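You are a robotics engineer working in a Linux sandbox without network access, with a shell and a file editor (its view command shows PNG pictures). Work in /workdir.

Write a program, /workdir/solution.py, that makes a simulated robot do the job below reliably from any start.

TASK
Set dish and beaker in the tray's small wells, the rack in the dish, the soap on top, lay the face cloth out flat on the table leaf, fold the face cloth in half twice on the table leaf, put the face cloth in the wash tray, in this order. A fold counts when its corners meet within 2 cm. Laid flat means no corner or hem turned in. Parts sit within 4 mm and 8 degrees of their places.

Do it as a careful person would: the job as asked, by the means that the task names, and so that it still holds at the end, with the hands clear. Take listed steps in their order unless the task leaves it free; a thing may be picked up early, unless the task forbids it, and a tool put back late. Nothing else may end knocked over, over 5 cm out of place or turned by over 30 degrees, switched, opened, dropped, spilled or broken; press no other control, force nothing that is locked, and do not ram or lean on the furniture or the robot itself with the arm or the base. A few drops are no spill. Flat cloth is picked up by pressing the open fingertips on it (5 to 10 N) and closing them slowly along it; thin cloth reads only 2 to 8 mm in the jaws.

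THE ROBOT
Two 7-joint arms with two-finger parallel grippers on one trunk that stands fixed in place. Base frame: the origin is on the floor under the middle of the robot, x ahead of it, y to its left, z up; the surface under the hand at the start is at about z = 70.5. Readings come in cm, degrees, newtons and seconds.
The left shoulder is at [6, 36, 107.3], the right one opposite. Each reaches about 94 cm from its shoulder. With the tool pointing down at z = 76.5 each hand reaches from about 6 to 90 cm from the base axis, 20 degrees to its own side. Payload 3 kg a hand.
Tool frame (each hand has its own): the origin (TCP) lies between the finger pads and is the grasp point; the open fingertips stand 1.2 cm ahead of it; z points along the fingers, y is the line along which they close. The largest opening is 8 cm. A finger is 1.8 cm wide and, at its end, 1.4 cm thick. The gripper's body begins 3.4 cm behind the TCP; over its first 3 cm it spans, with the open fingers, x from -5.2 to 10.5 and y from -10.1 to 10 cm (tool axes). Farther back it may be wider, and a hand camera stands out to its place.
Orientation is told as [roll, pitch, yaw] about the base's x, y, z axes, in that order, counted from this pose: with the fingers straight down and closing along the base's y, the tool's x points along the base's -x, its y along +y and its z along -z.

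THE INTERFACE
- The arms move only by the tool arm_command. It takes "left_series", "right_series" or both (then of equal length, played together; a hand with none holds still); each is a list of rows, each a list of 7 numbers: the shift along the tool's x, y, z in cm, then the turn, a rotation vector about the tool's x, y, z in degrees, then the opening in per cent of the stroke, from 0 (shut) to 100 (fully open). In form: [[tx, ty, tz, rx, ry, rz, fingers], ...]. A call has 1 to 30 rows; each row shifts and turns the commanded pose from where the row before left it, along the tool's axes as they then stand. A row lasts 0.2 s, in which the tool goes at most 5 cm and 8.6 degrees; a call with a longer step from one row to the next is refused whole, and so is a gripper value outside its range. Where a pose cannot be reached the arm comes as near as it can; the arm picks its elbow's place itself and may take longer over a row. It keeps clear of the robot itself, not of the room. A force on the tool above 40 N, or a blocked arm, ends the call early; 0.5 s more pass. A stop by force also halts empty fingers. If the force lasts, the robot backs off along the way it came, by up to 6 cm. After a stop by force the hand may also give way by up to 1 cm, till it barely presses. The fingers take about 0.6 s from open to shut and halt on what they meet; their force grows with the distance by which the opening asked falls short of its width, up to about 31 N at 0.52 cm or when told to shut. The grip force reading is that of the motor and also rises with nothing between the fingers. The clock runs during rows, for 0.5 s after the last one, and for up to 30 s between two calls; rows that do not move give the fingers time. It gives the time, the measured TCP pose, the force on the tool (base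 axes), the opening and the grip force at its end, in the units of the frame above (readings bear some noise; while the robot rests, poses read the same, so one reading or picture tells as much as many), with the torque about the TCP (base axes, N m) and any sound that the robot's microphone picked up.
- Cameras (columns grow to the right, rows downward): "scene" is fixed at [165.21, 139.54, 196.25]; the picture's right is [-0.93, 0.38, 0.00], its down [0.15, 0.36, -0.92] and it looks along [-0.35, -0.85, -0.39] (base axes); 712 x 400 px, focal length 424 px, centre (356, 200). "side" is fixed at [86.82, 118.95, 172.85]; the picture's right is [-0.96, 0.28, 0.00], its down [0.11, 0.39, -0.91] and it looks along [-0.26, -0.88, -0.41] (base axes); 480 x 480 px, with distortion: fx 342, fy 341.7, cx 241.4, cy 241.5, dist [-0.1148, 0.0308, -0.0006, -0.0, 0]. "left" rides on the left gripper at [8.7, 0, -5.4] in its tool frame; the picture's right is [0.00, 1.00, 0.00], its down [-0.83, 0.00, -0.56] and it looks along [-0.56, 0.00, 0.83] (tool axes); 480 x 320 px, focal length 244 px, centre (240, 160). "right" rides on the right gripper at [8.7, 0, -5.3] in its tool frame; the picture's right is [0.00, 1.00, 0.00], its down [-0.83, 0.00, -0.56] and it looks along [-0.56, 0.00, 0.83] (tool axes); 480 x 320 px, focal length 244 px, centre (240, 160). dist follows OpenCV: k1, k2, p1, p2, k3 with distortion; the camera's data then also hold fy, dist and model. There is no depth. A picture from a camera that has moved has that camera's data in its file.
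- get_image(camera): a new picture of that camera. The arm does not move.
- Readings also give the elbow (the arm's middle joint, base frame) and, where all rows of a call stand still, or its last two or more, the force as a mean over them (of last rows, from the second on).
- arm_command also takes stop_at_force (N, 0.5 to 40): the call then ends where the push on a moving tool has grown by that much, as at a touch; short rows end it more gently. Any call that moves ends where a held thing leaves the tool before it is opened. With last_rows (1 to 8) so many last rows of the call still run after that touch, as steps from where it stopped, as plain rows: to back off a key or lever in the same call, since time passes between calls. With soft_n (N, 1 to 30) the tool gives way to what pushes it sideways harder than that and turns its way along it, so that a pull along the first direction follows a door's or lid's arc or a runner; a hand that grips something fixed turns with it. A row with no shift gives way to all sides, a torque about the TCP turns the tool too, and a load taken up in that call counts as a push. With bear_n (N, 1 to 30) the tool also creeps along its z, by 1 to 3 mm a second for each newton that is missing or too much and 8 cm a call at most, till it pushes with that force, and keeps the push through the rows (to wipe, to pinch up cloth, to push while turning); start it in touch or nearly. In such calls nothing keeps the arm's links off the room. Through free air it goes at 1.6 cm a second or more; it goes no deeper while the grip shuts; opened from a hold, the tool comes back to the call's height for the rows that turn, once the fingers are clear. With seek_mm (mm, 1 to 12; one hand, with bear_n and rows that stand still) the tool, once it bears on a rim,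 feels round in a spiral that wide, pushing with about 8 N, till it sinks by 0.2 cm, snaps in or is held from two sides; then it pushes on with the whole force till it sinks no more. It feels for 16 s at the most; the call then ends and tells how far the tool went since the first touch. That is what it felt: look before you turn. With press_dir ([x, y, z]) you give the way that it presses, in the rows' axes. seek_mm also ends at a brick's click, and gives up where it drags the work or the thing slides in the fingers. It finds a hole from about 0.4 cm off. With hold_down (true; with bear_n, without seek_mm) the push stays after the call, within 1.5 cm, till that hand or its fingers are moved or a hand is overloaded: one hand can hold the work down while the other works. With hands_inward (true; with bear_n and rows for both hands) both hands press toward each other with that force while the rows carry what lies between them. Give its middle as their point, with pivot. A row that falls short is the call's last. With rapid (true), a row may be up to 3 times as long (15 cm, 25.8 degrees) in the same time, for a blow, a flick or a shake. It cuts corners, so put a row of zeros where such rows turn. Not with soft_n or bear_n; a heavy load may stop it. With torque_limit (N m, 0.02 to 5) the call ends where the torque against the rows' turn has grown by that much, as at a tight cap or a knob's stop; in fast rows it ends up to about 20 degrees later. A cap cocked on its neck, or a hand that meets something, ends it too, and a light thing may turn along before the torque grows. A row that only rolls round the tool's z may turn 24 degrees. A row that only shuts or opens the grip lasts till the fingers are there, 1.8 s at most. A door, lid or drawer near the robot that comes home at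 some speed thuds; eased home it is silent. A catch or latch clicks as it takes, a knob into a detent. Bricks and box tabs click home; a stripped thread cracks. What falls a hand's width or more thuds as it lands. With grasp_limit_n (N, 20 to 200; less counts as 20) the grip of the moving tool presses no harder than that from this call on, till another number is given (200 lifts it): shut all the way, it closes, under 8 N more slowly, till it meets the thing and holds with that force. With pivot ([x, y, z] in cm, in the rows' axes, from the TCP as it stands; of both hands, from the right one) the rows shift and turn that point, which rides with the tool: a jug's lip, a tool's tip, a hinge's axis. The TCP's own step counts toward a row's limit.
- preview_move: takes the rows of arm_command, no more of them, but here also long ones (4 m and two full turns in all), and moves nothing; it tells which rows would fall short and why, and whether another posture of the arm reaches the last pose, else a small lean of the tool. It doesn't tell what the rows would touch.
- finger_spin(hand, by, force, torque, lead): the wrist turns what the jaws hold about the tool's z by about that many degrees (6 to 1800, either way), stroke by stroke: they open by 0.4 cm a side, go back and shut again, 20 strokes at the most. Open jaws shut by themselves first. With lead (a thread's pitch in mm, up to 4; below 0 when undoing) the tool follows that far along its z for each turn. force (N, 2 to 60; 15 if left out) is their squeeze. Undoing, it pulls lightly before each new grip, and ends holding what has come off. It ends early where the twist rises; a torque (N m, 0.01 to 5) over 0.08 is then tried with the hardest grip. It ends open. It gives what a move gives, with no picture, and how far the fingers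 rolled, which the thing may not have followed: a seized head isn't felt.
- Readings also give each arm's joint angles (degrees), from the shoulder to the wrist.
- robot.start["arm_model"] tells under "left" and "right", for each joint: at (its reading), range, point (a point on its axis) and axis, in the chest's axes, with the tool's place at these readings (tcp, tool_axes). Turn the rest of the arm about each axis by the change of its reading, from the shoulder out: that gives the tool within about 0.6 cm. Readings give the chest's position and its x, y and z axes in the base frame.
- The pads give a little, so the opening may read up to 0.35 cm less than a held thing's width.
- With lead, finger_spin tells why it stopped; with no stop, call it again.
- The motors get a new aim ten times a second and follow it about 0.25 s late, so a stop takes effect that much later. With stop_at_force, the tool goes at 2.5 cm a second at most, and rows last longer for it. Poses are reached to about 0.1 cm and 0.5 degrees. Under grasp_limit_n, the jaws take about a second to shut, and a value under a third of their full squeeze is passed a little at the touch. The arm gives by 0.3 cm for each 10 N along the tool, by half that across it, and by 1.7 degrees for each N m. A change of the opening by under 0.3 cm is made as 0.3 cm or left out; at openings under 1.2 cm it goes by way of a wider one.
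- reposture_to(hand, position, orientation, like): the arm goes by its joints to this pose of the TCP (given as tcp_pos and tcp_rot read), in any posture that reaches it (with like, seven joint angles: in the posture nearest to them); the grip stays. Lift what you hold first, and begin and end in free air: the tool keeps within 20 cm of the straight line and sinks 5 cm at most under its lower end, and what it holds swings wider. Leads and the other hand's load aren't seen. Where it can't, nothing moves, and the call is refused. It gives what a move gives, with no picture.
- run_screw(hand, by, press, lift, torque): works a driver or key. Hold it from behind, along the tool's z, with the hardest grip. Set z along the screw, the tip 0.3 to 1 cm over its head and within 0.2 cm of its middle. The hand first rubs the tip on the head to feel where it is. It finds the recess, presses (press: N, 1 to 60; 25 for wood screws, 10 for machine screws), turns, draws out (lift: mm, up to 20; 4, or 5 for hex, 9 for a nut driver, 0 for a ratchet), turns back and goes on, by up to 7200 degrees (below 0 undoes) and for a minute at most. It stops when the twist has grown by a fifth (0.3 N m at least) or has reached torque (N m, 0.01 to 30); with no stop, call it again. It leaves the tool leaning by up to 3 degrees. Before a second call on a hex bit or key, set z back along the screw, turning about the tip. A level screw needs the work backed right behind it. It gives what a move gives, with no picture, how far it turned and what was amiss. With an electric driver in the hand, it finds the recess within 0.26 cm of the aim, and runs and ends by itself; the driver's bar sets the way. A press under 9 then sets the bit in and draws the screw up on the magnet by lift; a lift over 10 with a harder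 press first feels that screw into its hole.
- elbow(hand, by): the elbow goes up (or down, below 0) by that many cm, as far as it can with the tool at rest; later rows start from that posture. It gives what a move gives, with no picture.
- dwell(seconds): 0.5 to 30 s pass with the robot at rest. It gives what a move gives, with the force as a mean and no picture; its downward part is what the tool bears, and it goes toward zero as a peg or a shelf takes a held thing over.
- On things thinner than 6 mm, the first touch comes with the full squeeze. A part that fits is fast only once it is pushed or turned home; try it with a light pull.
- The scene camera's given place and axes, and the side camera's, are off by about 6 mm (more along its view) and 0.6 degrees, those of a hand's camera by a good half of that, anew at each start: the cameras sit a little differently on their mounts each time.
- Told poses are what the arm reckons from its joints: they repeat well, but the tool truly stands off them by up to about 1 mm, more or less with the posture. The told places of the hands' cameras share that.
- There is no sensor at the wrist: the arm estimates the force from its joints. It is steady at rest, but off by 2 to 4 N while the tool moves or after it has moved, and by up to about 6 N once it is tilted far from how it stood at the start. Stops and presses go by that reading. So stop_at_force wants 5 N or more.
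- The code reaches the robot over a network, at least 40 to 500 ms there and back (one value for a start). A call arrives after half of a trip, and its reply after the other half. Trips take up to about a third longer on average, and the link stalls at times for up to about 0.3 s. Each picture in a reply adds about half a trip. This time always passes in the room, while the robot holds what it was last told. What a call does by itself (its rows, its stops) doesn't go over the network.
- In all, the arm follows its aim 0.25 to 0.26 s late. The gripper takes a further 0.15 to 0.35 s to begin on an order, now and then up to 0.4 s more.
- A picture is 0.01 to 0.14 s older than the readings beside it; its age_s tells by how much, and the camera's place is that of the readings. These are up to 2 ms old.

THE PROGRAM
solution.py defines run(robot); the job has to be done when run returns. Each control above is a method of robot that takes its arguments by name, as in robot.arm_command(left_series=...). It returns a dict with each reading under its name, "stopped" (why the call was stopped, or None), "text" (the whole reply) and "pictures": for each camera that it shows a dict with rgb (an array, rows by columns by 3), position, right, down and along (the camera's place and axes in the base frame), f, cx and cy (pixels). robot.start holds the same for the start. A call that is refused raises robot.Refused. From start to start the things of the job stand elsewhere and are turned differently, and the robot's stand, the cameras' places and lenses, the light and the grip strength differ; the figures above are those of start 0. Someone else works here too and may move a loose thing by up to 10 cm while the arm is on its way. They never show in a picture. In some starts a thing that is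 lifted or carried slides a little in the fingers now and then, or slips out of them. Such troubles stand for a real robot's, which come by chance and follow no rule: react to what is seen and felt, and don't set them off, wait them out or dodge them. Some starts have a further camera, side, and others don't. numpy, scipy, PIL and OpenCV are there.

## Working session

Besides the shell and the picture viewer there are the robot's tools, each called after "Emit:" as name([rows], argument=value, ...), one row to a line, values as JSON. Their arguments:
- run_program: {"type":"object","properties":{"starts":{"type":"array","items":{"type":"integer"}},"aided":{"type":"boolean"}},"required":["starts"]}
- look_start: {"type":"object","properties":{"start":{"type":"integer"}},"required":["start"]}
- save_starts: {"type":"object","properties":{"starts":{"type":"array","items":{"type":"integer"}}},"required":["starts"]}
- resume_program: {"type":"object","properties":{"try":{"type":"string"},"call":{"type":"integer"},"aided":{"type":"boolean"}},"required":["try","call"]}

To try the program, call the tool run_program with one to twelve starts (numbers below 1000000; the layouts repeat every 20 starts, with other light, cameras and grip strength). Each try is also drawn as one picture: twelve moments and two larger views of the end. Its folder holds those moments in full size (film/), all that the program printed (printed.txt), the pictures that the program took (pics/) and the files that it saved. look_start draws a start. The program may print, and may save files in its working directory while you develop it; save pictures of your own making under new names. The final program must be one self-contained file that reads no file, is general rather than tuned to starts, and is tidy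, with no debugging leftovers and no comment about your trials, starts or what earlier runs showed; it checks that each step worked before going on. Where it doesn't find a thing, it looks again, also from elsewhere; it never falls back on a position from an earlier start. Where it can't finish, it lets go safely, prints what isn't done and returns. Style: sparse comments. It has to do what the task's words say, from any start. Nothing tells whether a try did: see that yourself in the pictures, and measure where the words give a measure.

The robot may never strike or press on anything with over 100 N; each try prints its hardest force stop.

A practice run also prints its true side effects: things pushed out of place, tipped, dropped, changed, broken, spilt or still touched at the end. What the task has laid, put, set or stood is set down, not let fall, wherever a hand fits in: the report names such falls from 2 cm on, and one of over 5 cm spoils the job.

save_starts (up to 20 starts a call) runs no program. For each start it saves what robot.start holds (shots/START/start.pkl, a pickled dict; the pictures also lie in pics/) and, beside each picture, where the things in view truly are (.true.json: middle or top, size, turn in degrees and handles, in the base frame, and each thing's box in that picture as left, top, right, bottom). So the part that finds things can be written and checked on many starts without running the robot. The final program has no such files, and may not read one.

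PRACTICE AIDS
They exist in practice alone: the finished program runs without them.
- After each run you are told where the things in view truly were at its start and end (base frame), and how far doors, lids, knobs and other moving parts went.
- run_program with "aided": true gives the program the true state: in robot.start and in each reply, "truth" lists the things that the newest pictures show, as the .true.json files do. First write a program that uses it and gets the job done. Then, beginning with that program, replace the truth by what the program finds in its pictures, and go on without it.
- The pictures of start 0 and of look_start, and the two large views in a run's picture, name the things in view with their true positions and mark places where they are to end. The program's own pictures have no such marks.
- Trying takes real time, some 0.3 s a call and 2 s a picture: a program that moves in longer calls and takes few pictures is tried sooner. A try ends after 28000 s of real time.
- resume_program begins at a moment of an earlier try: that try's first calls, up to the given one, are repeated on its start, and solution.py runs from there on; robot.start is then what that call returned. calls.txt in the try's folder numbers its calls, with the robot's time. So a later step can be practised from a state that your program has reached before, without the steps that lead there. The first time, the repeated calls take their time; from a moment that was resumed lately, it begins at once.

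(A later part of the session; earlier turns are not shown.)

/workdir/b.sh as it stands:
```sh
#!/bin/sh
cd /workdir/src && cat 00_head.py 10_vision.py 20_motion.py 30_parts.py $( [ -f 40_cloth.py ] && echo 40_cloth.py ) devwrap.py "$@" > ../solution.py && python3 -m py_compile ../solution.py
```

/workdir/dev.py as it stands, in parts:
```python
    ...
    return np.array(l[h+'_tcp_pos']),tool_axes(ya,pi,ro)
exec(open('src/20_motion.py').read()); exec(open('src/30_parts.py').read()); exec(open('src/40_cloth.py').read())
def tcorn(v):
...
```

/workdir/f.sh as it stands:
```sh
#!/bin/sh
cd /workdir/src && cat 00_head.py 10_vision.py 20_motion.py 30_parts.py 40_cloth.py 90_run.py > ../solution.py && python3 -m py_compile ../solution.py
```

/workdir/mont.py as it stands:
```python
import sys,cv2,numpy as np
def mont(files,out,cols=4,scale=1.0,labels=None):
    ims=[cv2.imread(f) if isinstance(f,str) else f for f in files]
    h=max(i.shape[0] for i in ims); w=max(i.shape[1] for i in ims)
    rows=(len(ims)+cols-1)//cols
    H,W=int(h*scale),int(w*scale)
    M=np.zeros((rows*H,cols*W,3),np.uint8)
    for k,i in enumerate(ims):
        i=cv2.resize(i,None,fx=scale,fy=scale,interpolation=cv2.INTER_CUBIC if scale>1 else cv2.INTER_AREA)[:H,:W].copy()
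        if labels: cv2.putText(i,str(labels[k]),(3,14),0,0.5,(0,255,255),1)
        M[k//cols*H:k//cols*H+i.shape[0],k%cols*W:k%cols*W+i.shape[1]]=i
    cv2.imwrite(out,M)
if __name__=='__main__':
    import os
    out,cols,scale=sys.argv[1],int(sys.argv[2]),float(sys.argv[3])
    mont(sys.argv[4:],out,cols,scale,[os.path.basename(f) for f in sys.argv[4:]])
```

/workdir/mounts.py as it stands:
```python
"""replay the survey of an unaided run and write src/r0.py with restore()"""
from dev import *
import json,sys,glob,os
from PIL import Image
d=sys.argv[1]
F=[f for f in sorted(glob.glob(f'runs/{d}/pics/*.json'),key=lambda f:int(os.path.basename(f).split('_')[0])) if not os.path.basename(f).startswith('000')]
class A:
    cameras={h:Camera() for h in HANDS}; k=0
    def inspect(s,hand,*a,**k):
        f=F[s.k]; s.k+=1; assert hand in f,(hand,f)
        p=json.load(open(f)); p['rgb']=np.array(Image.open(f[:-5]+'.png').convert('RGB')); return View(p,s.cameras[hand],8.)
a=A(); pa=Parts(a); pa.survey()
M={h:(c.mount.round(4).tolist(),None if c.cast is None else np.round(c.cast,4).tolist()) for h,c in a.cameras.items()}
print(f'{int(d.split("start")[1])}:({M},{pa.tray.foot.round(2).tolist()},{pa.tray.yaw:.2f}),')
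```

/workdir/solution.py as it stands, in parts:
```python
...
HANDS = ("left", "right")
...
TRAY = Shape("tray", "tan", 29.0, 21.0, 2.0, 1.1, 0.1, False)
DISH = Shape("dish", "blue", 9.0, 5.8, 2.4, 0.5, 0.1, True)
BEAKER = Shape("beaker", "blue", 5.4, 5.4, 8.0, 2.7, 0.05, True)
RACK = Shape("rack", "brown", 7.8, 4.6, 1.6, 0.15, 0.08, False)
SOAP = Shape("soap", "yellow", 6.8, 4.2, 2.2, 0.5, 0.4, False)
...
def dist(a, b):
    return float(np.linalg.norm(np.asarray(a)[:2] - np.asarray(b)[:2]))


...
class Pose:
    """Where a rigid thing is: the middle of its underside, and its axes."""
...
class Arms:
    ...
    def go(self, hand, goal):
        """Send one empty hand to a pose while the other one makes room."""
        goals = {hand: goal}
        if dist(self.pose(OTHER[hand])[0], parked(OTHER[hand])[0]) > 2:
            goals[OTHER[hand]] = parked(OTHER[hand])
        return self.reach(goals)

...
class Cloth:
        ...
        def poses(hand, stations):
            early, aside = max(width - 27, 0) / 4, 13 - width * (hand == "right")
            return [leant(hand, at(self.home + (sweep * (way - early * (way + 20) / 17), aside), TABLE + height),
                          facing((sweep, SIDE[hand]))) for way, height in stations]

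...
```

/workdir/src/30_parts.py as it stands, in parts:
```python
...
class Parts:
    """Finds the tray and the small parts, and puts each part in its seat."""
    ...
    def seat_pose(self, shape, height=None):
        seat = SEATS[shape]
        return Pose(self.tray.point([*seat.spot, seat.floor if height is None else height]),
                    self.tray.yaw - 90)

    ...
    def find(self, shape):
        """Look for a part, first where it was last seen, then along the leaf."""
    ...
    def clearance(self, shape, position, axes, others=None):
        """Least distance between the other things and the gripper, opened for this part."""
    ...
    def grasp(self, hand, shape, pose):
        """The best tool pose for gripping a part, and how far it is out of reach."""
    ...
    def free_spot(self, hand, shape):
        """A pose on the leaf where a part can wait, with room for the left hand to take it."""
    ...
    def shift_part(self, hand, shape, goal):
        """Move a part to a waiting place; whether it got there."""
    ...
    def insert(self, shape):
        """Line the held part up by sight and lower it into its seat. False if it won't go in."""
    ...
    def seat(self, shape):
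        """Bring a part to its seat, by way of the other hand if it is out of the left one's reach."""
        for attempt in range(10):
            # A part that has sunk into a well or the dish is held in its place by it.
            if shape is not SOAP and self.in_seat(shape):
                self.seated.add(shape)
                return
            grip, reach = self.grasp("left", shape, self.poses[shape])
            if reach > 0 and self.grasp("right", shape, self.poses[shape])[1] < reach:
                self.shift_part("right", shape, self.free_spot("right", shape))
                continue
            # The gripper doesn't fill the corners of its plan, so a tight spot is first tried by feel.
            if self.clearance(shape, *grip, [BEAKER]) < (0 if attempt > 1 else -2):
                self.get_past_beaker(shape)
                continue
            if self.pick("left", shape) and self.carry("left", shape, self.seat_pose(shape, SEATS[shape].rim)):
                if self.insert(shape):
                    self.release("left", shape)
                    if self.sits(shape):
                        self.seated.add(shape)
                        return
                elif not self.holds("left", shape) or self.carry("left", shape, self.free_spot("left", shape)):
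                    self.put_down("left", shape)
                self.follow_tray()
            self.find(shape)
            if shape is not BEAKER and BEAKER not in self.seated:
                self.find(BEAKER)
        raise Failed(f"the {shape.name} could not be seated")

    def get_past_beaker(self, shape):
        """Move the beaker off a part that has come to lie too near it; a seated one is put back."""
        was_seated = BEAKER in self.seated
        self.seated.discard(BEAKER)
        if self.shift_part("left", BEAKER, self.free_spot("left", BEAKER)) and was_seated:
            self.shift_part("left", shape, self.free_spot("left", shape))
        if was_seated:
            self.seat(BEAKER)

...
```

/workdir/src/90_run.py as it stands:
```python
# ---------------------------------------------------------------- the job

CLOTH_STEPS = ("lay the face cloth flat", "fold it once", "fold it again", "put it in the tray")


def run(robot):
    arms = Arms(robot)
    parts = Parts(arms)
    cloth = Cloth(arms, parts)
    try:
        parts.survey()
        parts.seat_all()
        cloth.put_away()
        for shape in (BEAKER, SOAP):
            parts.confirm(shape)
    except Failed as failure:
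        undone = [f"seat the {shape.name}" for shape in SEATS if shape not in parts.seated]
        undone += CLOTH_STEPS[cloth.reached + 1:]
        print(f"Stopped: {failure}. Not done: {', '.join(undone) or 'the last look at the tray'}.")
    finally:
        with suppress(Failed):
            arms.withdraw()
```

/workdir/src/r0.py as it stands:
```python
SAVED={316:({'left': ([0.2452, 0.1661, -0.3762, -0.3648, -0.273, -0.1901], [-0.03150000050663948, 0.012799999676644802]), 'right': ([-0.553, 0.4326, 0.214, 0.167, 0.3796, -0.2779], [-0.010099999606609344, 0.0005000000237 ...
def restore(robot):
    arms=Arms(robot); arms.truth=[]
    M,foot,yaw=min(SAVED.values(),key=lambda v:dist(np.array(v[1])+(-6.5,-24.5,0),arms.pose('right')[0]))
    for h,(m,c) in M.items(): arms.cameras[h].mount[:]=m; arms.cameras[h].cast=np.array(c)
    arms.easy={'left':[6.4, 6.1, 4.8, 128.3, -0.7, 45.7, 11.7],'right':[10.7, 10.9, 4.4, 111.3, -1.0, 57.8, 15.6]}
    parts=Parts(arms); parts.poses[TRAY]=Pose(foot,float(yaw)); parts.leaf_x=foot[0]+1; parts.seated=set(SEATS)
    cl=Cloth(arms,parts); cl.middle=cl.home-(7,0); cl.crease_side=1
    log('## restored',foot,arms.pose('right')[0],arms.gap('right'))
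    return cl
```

```bash
cd /workdir/runs/063_start400/pics && python3 /workdir/mont.py /tmp/m400.png 3 0.9 083_left.png 086_right.png 088_right.png 102_left.png 104_left.png 116_left.png 118_left.png 121_left.png 123_left.png 132_left.png 137_left.png 139_left.png; grep -n "Shape(\|^[A-Z_]* = " /workdir/src/00_head.py /workdir/src/10_vision.py | head -40; cat /workdir/mock2.py | head -80
```

```text
/workdir/src/00_head.py:16:TABLE = 70.5
/workdir/src/00_head.py:17:HANDS = ("left", "right")
/workdir/src/00_head.py:18:SIDE = {"left": 1.0, "right": -1.0}
/workdir/src/00_head.py:19:OTHER = {"left": "right", "right": "left"}
/workdir/src/00_head.py:20:UP = np.array([0.0, 0.0, 1.0])
/workdir/src/00_head.py:22:STROKE = 8.0
/workdir/src/00_head.py:23:TIP = 1.25
/workdir/src/00_head.py:24:CAMERA_AT = np.array([8.7, 0.0, -5.35])
/workdir/src/00_head.py:25:CAMERA_ALONG = np.array([-0.562, 0.0, 0.827])
/workdir/src/00_head.py:26:CAMERA_DOWN = np.array([-0.827, 0.0, -0.562])
/workdir/src/00_head.py:27:NADIR_PITCH = 34.0
/workdir/src/00_head.py:30:TRAY = Shape("tray", "tan", 29.0, 21.0, 2.0, 1.1, 0.1, False)
/workdir/src/00_head.py:31:DISH = Shape("dish", "blue", 9.0, 5.8, 2.4, 0.5, 0.1, True)
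/workdir/src/00_head.py:32:BEAKER = Shape("beaker", "blue", 5.4, 5.4, 8.0, 2.7, 0.05, True)
/workdir/src/00_head.py:33:RACK = Shape("rack", "brown", 7.8, 4.6, 1.6, 0.15, 0.08, False)
/workdir/src/00_head.py:34:SOAP = Shape("soap", "yellow", 6.8, 4.2, 2.2, 0.5, 0.4, False)
/workdir/src/00_head.py:35:OBLONG_WELL = Shape("oblong well", "hole", 9.2, 6.0, 1.4, 0.1, 0.0, True)
/workdir/src/00_head.py:36:ROUND_WELL = Shape("round well", "hole", 5.6, 5.6, 1.4, 2.8, 0.0, True)
/workdir/src/00_head.py:39:COLOURS = {
"""logic smoke test of the parts code with faked vision"""
from mock import *
import mock,dev,collections
exec(open('src/90_run.py').read())
G=dev.__dict__
cnt=collections.Counter()
def one(s,p):
    rng=np.random.default_rng(s); T=truth(s); T[TRAY]=Pose(T[TRAY].foot,0.)
    rb=Fake(rect((0,90),1,1),rng,p/5); rb.get_image=lambda camera:{'pictures':{camera:dict(rgb=np.full((320,480,3),100,np.uint8)[:40,:40],position=[0,0,100],right=[0,-1,0],down=[-1,0,0],along=[0,0,-1],f=244,cx=20,cy=20)}}
    ar=Arms(rb); P=Parts(ar)
    G['fit']=lambda pairs,poses,*a,**k:{sh:Pose(q.foot+rng.normal(0,.05,3)*(1,1,0)-(0,0,.6*(rng.random()<p and 2 in k.get('free',()))),q.axes) for sh,q in poses.items()}
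    G['support']=lambda *a:(0.1 if rng.random()<p else .9,1)
    def det(views,sh,low,high,*a,**k):
        if sh is TRAY: return T[TRAY]
        return Pose(T[TRAY].foot+(rng.uniform(-8,14),rng.uniform(-30,5),0),float(rng.uniform(0,180))) if sh in seen else (seen.add(sh) or T[sh])
    seen=set(); G['detect']=det
    P.holds=lambda h,sh:rng.random()>p/2
    for n in('get_past_beaker','put_down','free_spot','find'):
        def w(f,n):
            def g(*a): cnt[n]+=1; return f(*a)
            return g
        setattr(P,n,w(getattr(P,n),n))
    try: P.survey(); P.seat_all(); P.confirm(BEAKER); P.confirm(SOAP); r='ok'
    except Failed as e: r=str(e)
    print(s,p,r,int(rb.t),dict(cnt)); cnt.clear()
for s in(0,10,19): one(s,0)
for s in range(8): one(s,.15)
```

View /tmp/m400.png

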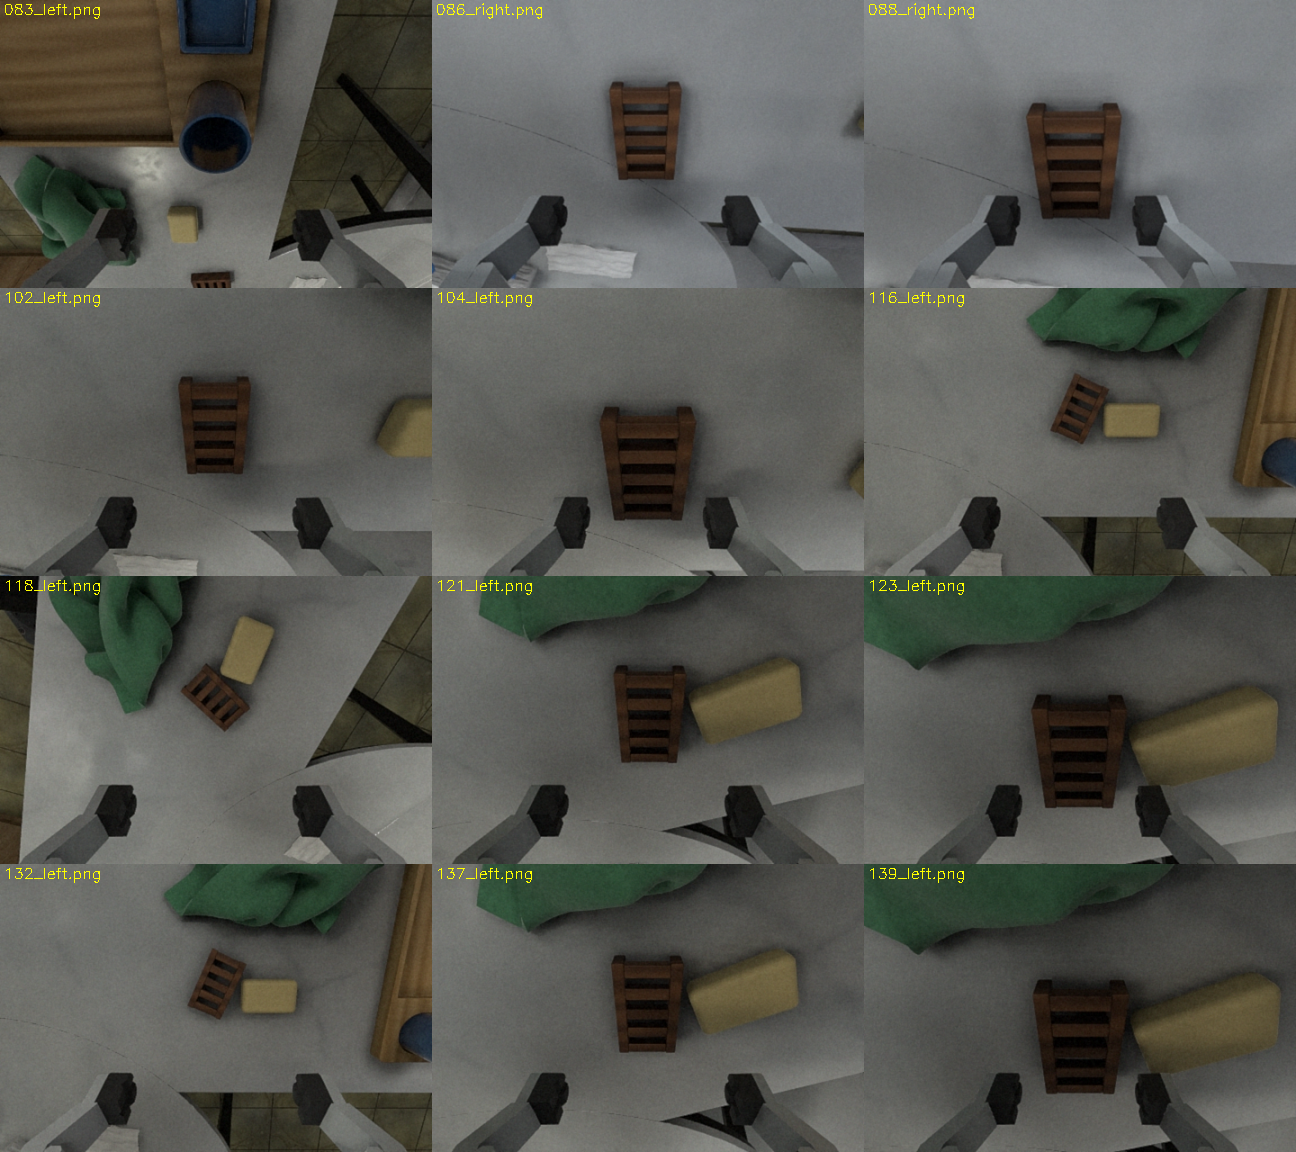

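```bash
cd /workdir && cp src/30_parts.py src/30_parts_063.bak && python3 - <<'E'
p='src/30_parts.py'
s=open(p).read()
old='''            grip, reach = self.grasp("left", shape, self.poses[shape])
            if reach > 0 and'''
new='''            if attempt > 1:
                self.make_room(shape)
            grip, reach = self.grasp("left", shape, self.poses[shape])
            if reach > 0 and'''
assert old in s
s=s.replace(old,new)
old='''    def get_past_beaker(self, shape):'''
new='''    def make_room(self, shape):
        """Move aside any low, loose part that has come to lie where the fingers must go."""
        for other in (SOAP, RACK):
            if other is shape or other in self.seated or dist(self.poses[other].foot, self.poses[shape].foot) > 16:
                continue
            self.find(other)
            if self.clearance(shape, *self.grasp("left", shape, self.poses[shape])[0], [other]) < 0:
                hand = min(HANDS, key=lambda hand: max(self.grasp(hand, other, self.poses[other])[1], 0))
                self.shift_part(hand, other, self.free_spot(hand, other))

    def get_past_beaker(self, shape):'''
s=s.replace(old,new)
open(p,'w').write(s)
E
python3 mounts.py 063_start400 > /tmp/m.txt; python3 - <<'E'
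m=open('/tmp/m.txt').read().strip().split('\n')[-1]
s=open('/workdir/src/r0.py').read()
open('/workdir/src/r0.py','w').write('SAVED={'+m+'}\n'+s[s.index('def restore'):])
E
cat > src/e28.py <<'E'
def run(robot):
    cl=restore(robot); P=cl.parts; P.seated={DISH,BEAKER}
    for s in (DISH,BEAKER): P.poses[s]=P.seat_pose(s)
    P.poses[SOAP]=Pose(np.array([65.1,5.9,70.5]),-90.); P.poses[RACK]=Pose(np.array([64.,-1.,70.5]),-23.)
    P.cloth=np.array([(x,y) for x in range(46,57) for y in range(-4,17)],float)
    for n in('make_room','shift_part','pick','find'):
        def w(f,n):
            def g(*a):
                r=f(*a); print(n,[getattr(x,'name',x) if not isinstance(x,Pose) else x.foot.round(1) for x in a],r); return r
            return g
        setattr(P,n,w(getattr(P,n),n))
    P.find(RACK); P.seat(RACK); P.seat(SOAP)
E
grep -n "def outline" -A14 src/10_vision.py; python3 - <<'E'
import sys; sys.path.insert(0,'/workdir')
from dev import *
P=Parts(None); P.poses={TRAY:Pose(np.array([59.5,31.5,70.5]),0.),SOAP:Pose(np.array([65.3,5.2,70.5]),-90.),RACK:Pose(np.array([63.7,-.9,70.5]),-23.)}
P.poses[BEAKER]=P.seat_pose(BEAKER); P.poses[DISH]=P.seat_pose(DISH); P.leaf_x=60.5
P.cloth=np.array([(x,y) for x in range(46,57) for y in range(-4,17)],float)
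g,r=P.grasp('left',RACK,P.poses[RACK]); print(P.clearance(RACK,*g,[SOAP]),r)
g,r=P.grasp('left',SOAP,P.poses[SOAP]); print(P.clearance(SOAP,*g),r,P.free_spot('left',SOAP).foot)
E
./b.sh r0.py e28.py
```

```text
119:def outline(shape):
120-    """Points round the shape's plan, set in by its bevel, and their outward normals."""
121-    radius = shape.corner - shape.bevel
122-    half = np.array([shape.length, shape.width]) / 2 - shape.corner
123-    if half.max() < 0.01:
124-        normals = direction(np.arange(0, 360, 6.0)).T
125-        return radius * normals, normals
126-    points, normals = [], []
127-    for k, sign in product((0, 1), (1, -1)):
128-        normal = sign * np.eye(2)[k]
129-        reach = half[1 - k] - 0.15
130-        spots = np.linspace(-reach, reach, int(np.clip(7 * reach, 12, 36)))
131-        if shape.name == "rack" and k == 0:
132-            # Only the runners reach the rack's ends.
133-            spots = np.outer((1, -1), np.linspace(1.7, reach, 5)).ravel()
-0.8975234387964168 -7.5974475845417615
1.6498471627741966 -9.181843533414444 [71.5  7.5 70.5]
```

Emit:
resume_program(try="063_start400", call=96, aided=false)

```text
start 400: the program ran to its end; ended at 330 s after 103 calls; force stops 0; side effects: none; picture: runs/064_start400/film.png
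truly, at the start (base frame, cm): soap dish middle [74.4, 4.2, 71.7], turned -24.0 degrees; soap rack middle [69.2, -13.2, 71.3], turned 6.0 degrees; bar of soap middle [65.1, 5.9, 71.6], turned -90.0 degrees; beaker middle [71.6, 15.9, 74.5], turned -96.0 degrees; face cloth middle [51.2, 6.8, 72.8], its own corners [[47.7, 18.6, 70.8], [44.6, 8.2, 70.8], [53.2, -7.0, 70.8], [50.4, 17.5, 72.0]], 26% lying open; table leaf top [60.5, -14.5, 70.5], turned -90.0 degrees; wash tray top [55.5, 31.5, 71.1], turned -90.0 degrees; wash tray middle [59.5, 31.5, 71.5], turned -90.0 degrees; cotton wipe middle [89.0, -18.3, 70.7], its own corners [[84.9, -23.3, 70.6], [91.4, -24.0, 70.8], [93.0, -13.3, 70.6], [86.5, -12.6, 70.7]], 100% lying open; cotton wipe middle [92.6, -30.3, 72.6], its own corners [[93.1, -34.6, 72.4], [96.3, -28.8, 72.4], [96.4, -28.5, 72.6], [93.2, -34.3, 72.7]], 57% lying open; cotton wipe middle [92.2, -30.1, 72.1], its own corners [[91.7, -25.9, 72.1], [88.5, -31.7, 72.0], [88.4, -31.9, 72.2], [91.6, -26.1, 72.4]], 57% lying open; cotton wipe middle [92.5, -30.4, 71.5], its own corners [[93.1, -34.6, 71.4], [96.2, -28.8, 71.3], [96.3, -28.6, 71.6], [93.2, -34.4, 71.6]], 57% lying open; cotton wipe middle [92.2, -30.2, 71.0], its own corners [[91.7, -26.0, 70.9], [88.5, -31.8, 70.8], [88.4, -32.0, 71.1], [91.6, -26.2, 71.1]], 57% lying open; cotton wipe middle [91.9, -39.8, 73.1], its own corners [[91.9, -44.1, 72.9], [95.7, -38.7, 72.9], [95.9, -38.5, 73.2], [92.1, -43.9, 73.2]], 57% lying open; cotton wipe middle [87.0, -47.5, 73.1], its own corners [[86.8, -51.7, 72.9], [90.9, -46.5, 72.9], [91.0, -46.3, 73.4], [87.0, -51.5, 73.2]], 58% lying open; cotton wipe middle [91.6, -39.6, 72.6], its own corners [[91.6, -35.4, 72.6], [87.7, -40.7, 72.4], [87.6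, -41.0, 72.7], [91.5, -35.6, 72.9]], 58% lying open
truly, at the end (base frame, cm): soap dish middle [69.9, 35.5, 72.3], turned -90.0 degrees; soap rack middle [69.8, 35.4, 73.1], turned -90.0 degrees; bar of soap middle [69.9, 35.4, 75.0], turned 90.0 degrees; beaker middle [69.8, 25.7, 75.1], turned -92.0 degrees; face cloth middle [51.2, 6.8, 72.8], its own corners [[47.7, 18.6, 70.8], [44.6, 8.2, 70.8], [53.2, -7.0, 70.8], [50.4, 17.5, 72.0]], 26% lying open; table leaf top [60.5, -14.5, 70.5], turned -90.0 degrees; wash tray top [55.5, 31.5, 71.1], turned -90.0 degrees; wash tray middle [59.5, 31.5, 71.5], turned -90.0 degrees
find ['rack'] None
pick ['left', 'rack'] False
find ['rack'] None
pick ['left', 'rack'] False
find ['rack'] None
find ['soap'] None
pick ['left', 'soap'] True
shift_part ['left', 'soap', array([71.5,  7.4, 70.5])] True
make_room ['rack'] None
pick ['left', 'rack'] True
find ['rack'] None
find ['soap'] None
make_room ['rack'] None
pick ['left', 'rack'] True
pick ['left', 'soap'] True
```

```bash
cd /workdir && ./f.sh && awk 'length>120' solution.py | wc -l && diff src/sol_063.txt solution.py; timeout 100 python3 mock2.py 2>&1 | tail -11; cp solution.py src/sol_065.txt
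```

```text
0
996a997,998
>             if attempt > 1:
>                 self.make_room(shape)
1017a1020,1029
> 
>     def make_room(self, shape):
>         """Move aside any low, loose part that has come to lie where the fingers must go."""
>         for other in (SOAP, RACK):
>             if other is shape or other in self.seated or dist(self.poses[other].foot, self.poses[shape].foot) > 16:
>                 continue
>             self.find(other)
>             if self.clearance(shape, *self.grasp("left", shape, self.poses[shape])[0], [other]) < 0:
>                 hand = min(HANDS, key=lambda hand: max(self.grasp(hand, other, self.poses[other])[1], 0))
>                 self.shift_part(hand, other, self.free_spot(hand, other))
0 0 ok 163 {'free_spot': 1}
10 0 ok 140 {}
19 0 ok 165 {'free_spot': 1}
0 0.15 the rack could not be seated 956 {'put_down': 11, 'find': 40, 'free_spot': 11, 'get_past_beaker': 4}
1 0.15 ok 1453 {'put_down': 15, 'find': 58, 'free_spot': 17, 'get_past_beaker': 6}
2 0.15 the rack could not be seated 1133 {'free_spot': 15, 'put_down': 14, 'find': 45, 'get_past_beaker': 4}
3 0.15 the rack could not be seated 605 {'find': 24, 'get_past_beaker': 3, 'free_spot': 6, 'put_down': 8}
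4 0.15 the rack could not be seated 947 {'find': 50, 'free_spot': 11, 'put_down': 8, 'get_past_beaker': 4}
5 0.15 the soap could not be seated 987 {'put_down': 9, 'find': 33, 'free_spot': 13, 'get_past_beaker': 6}
6 0.15 the rack could not be seated 957 {'put_down': 9, 'find': 39, 'free_spot': 16, 'get_past_beaker': 9}
7 0.15 the soap could not be seated 855 {'free_spot': 12, 'put_down': 6, 'find': 38, 'get_past_beaker': 7}
```

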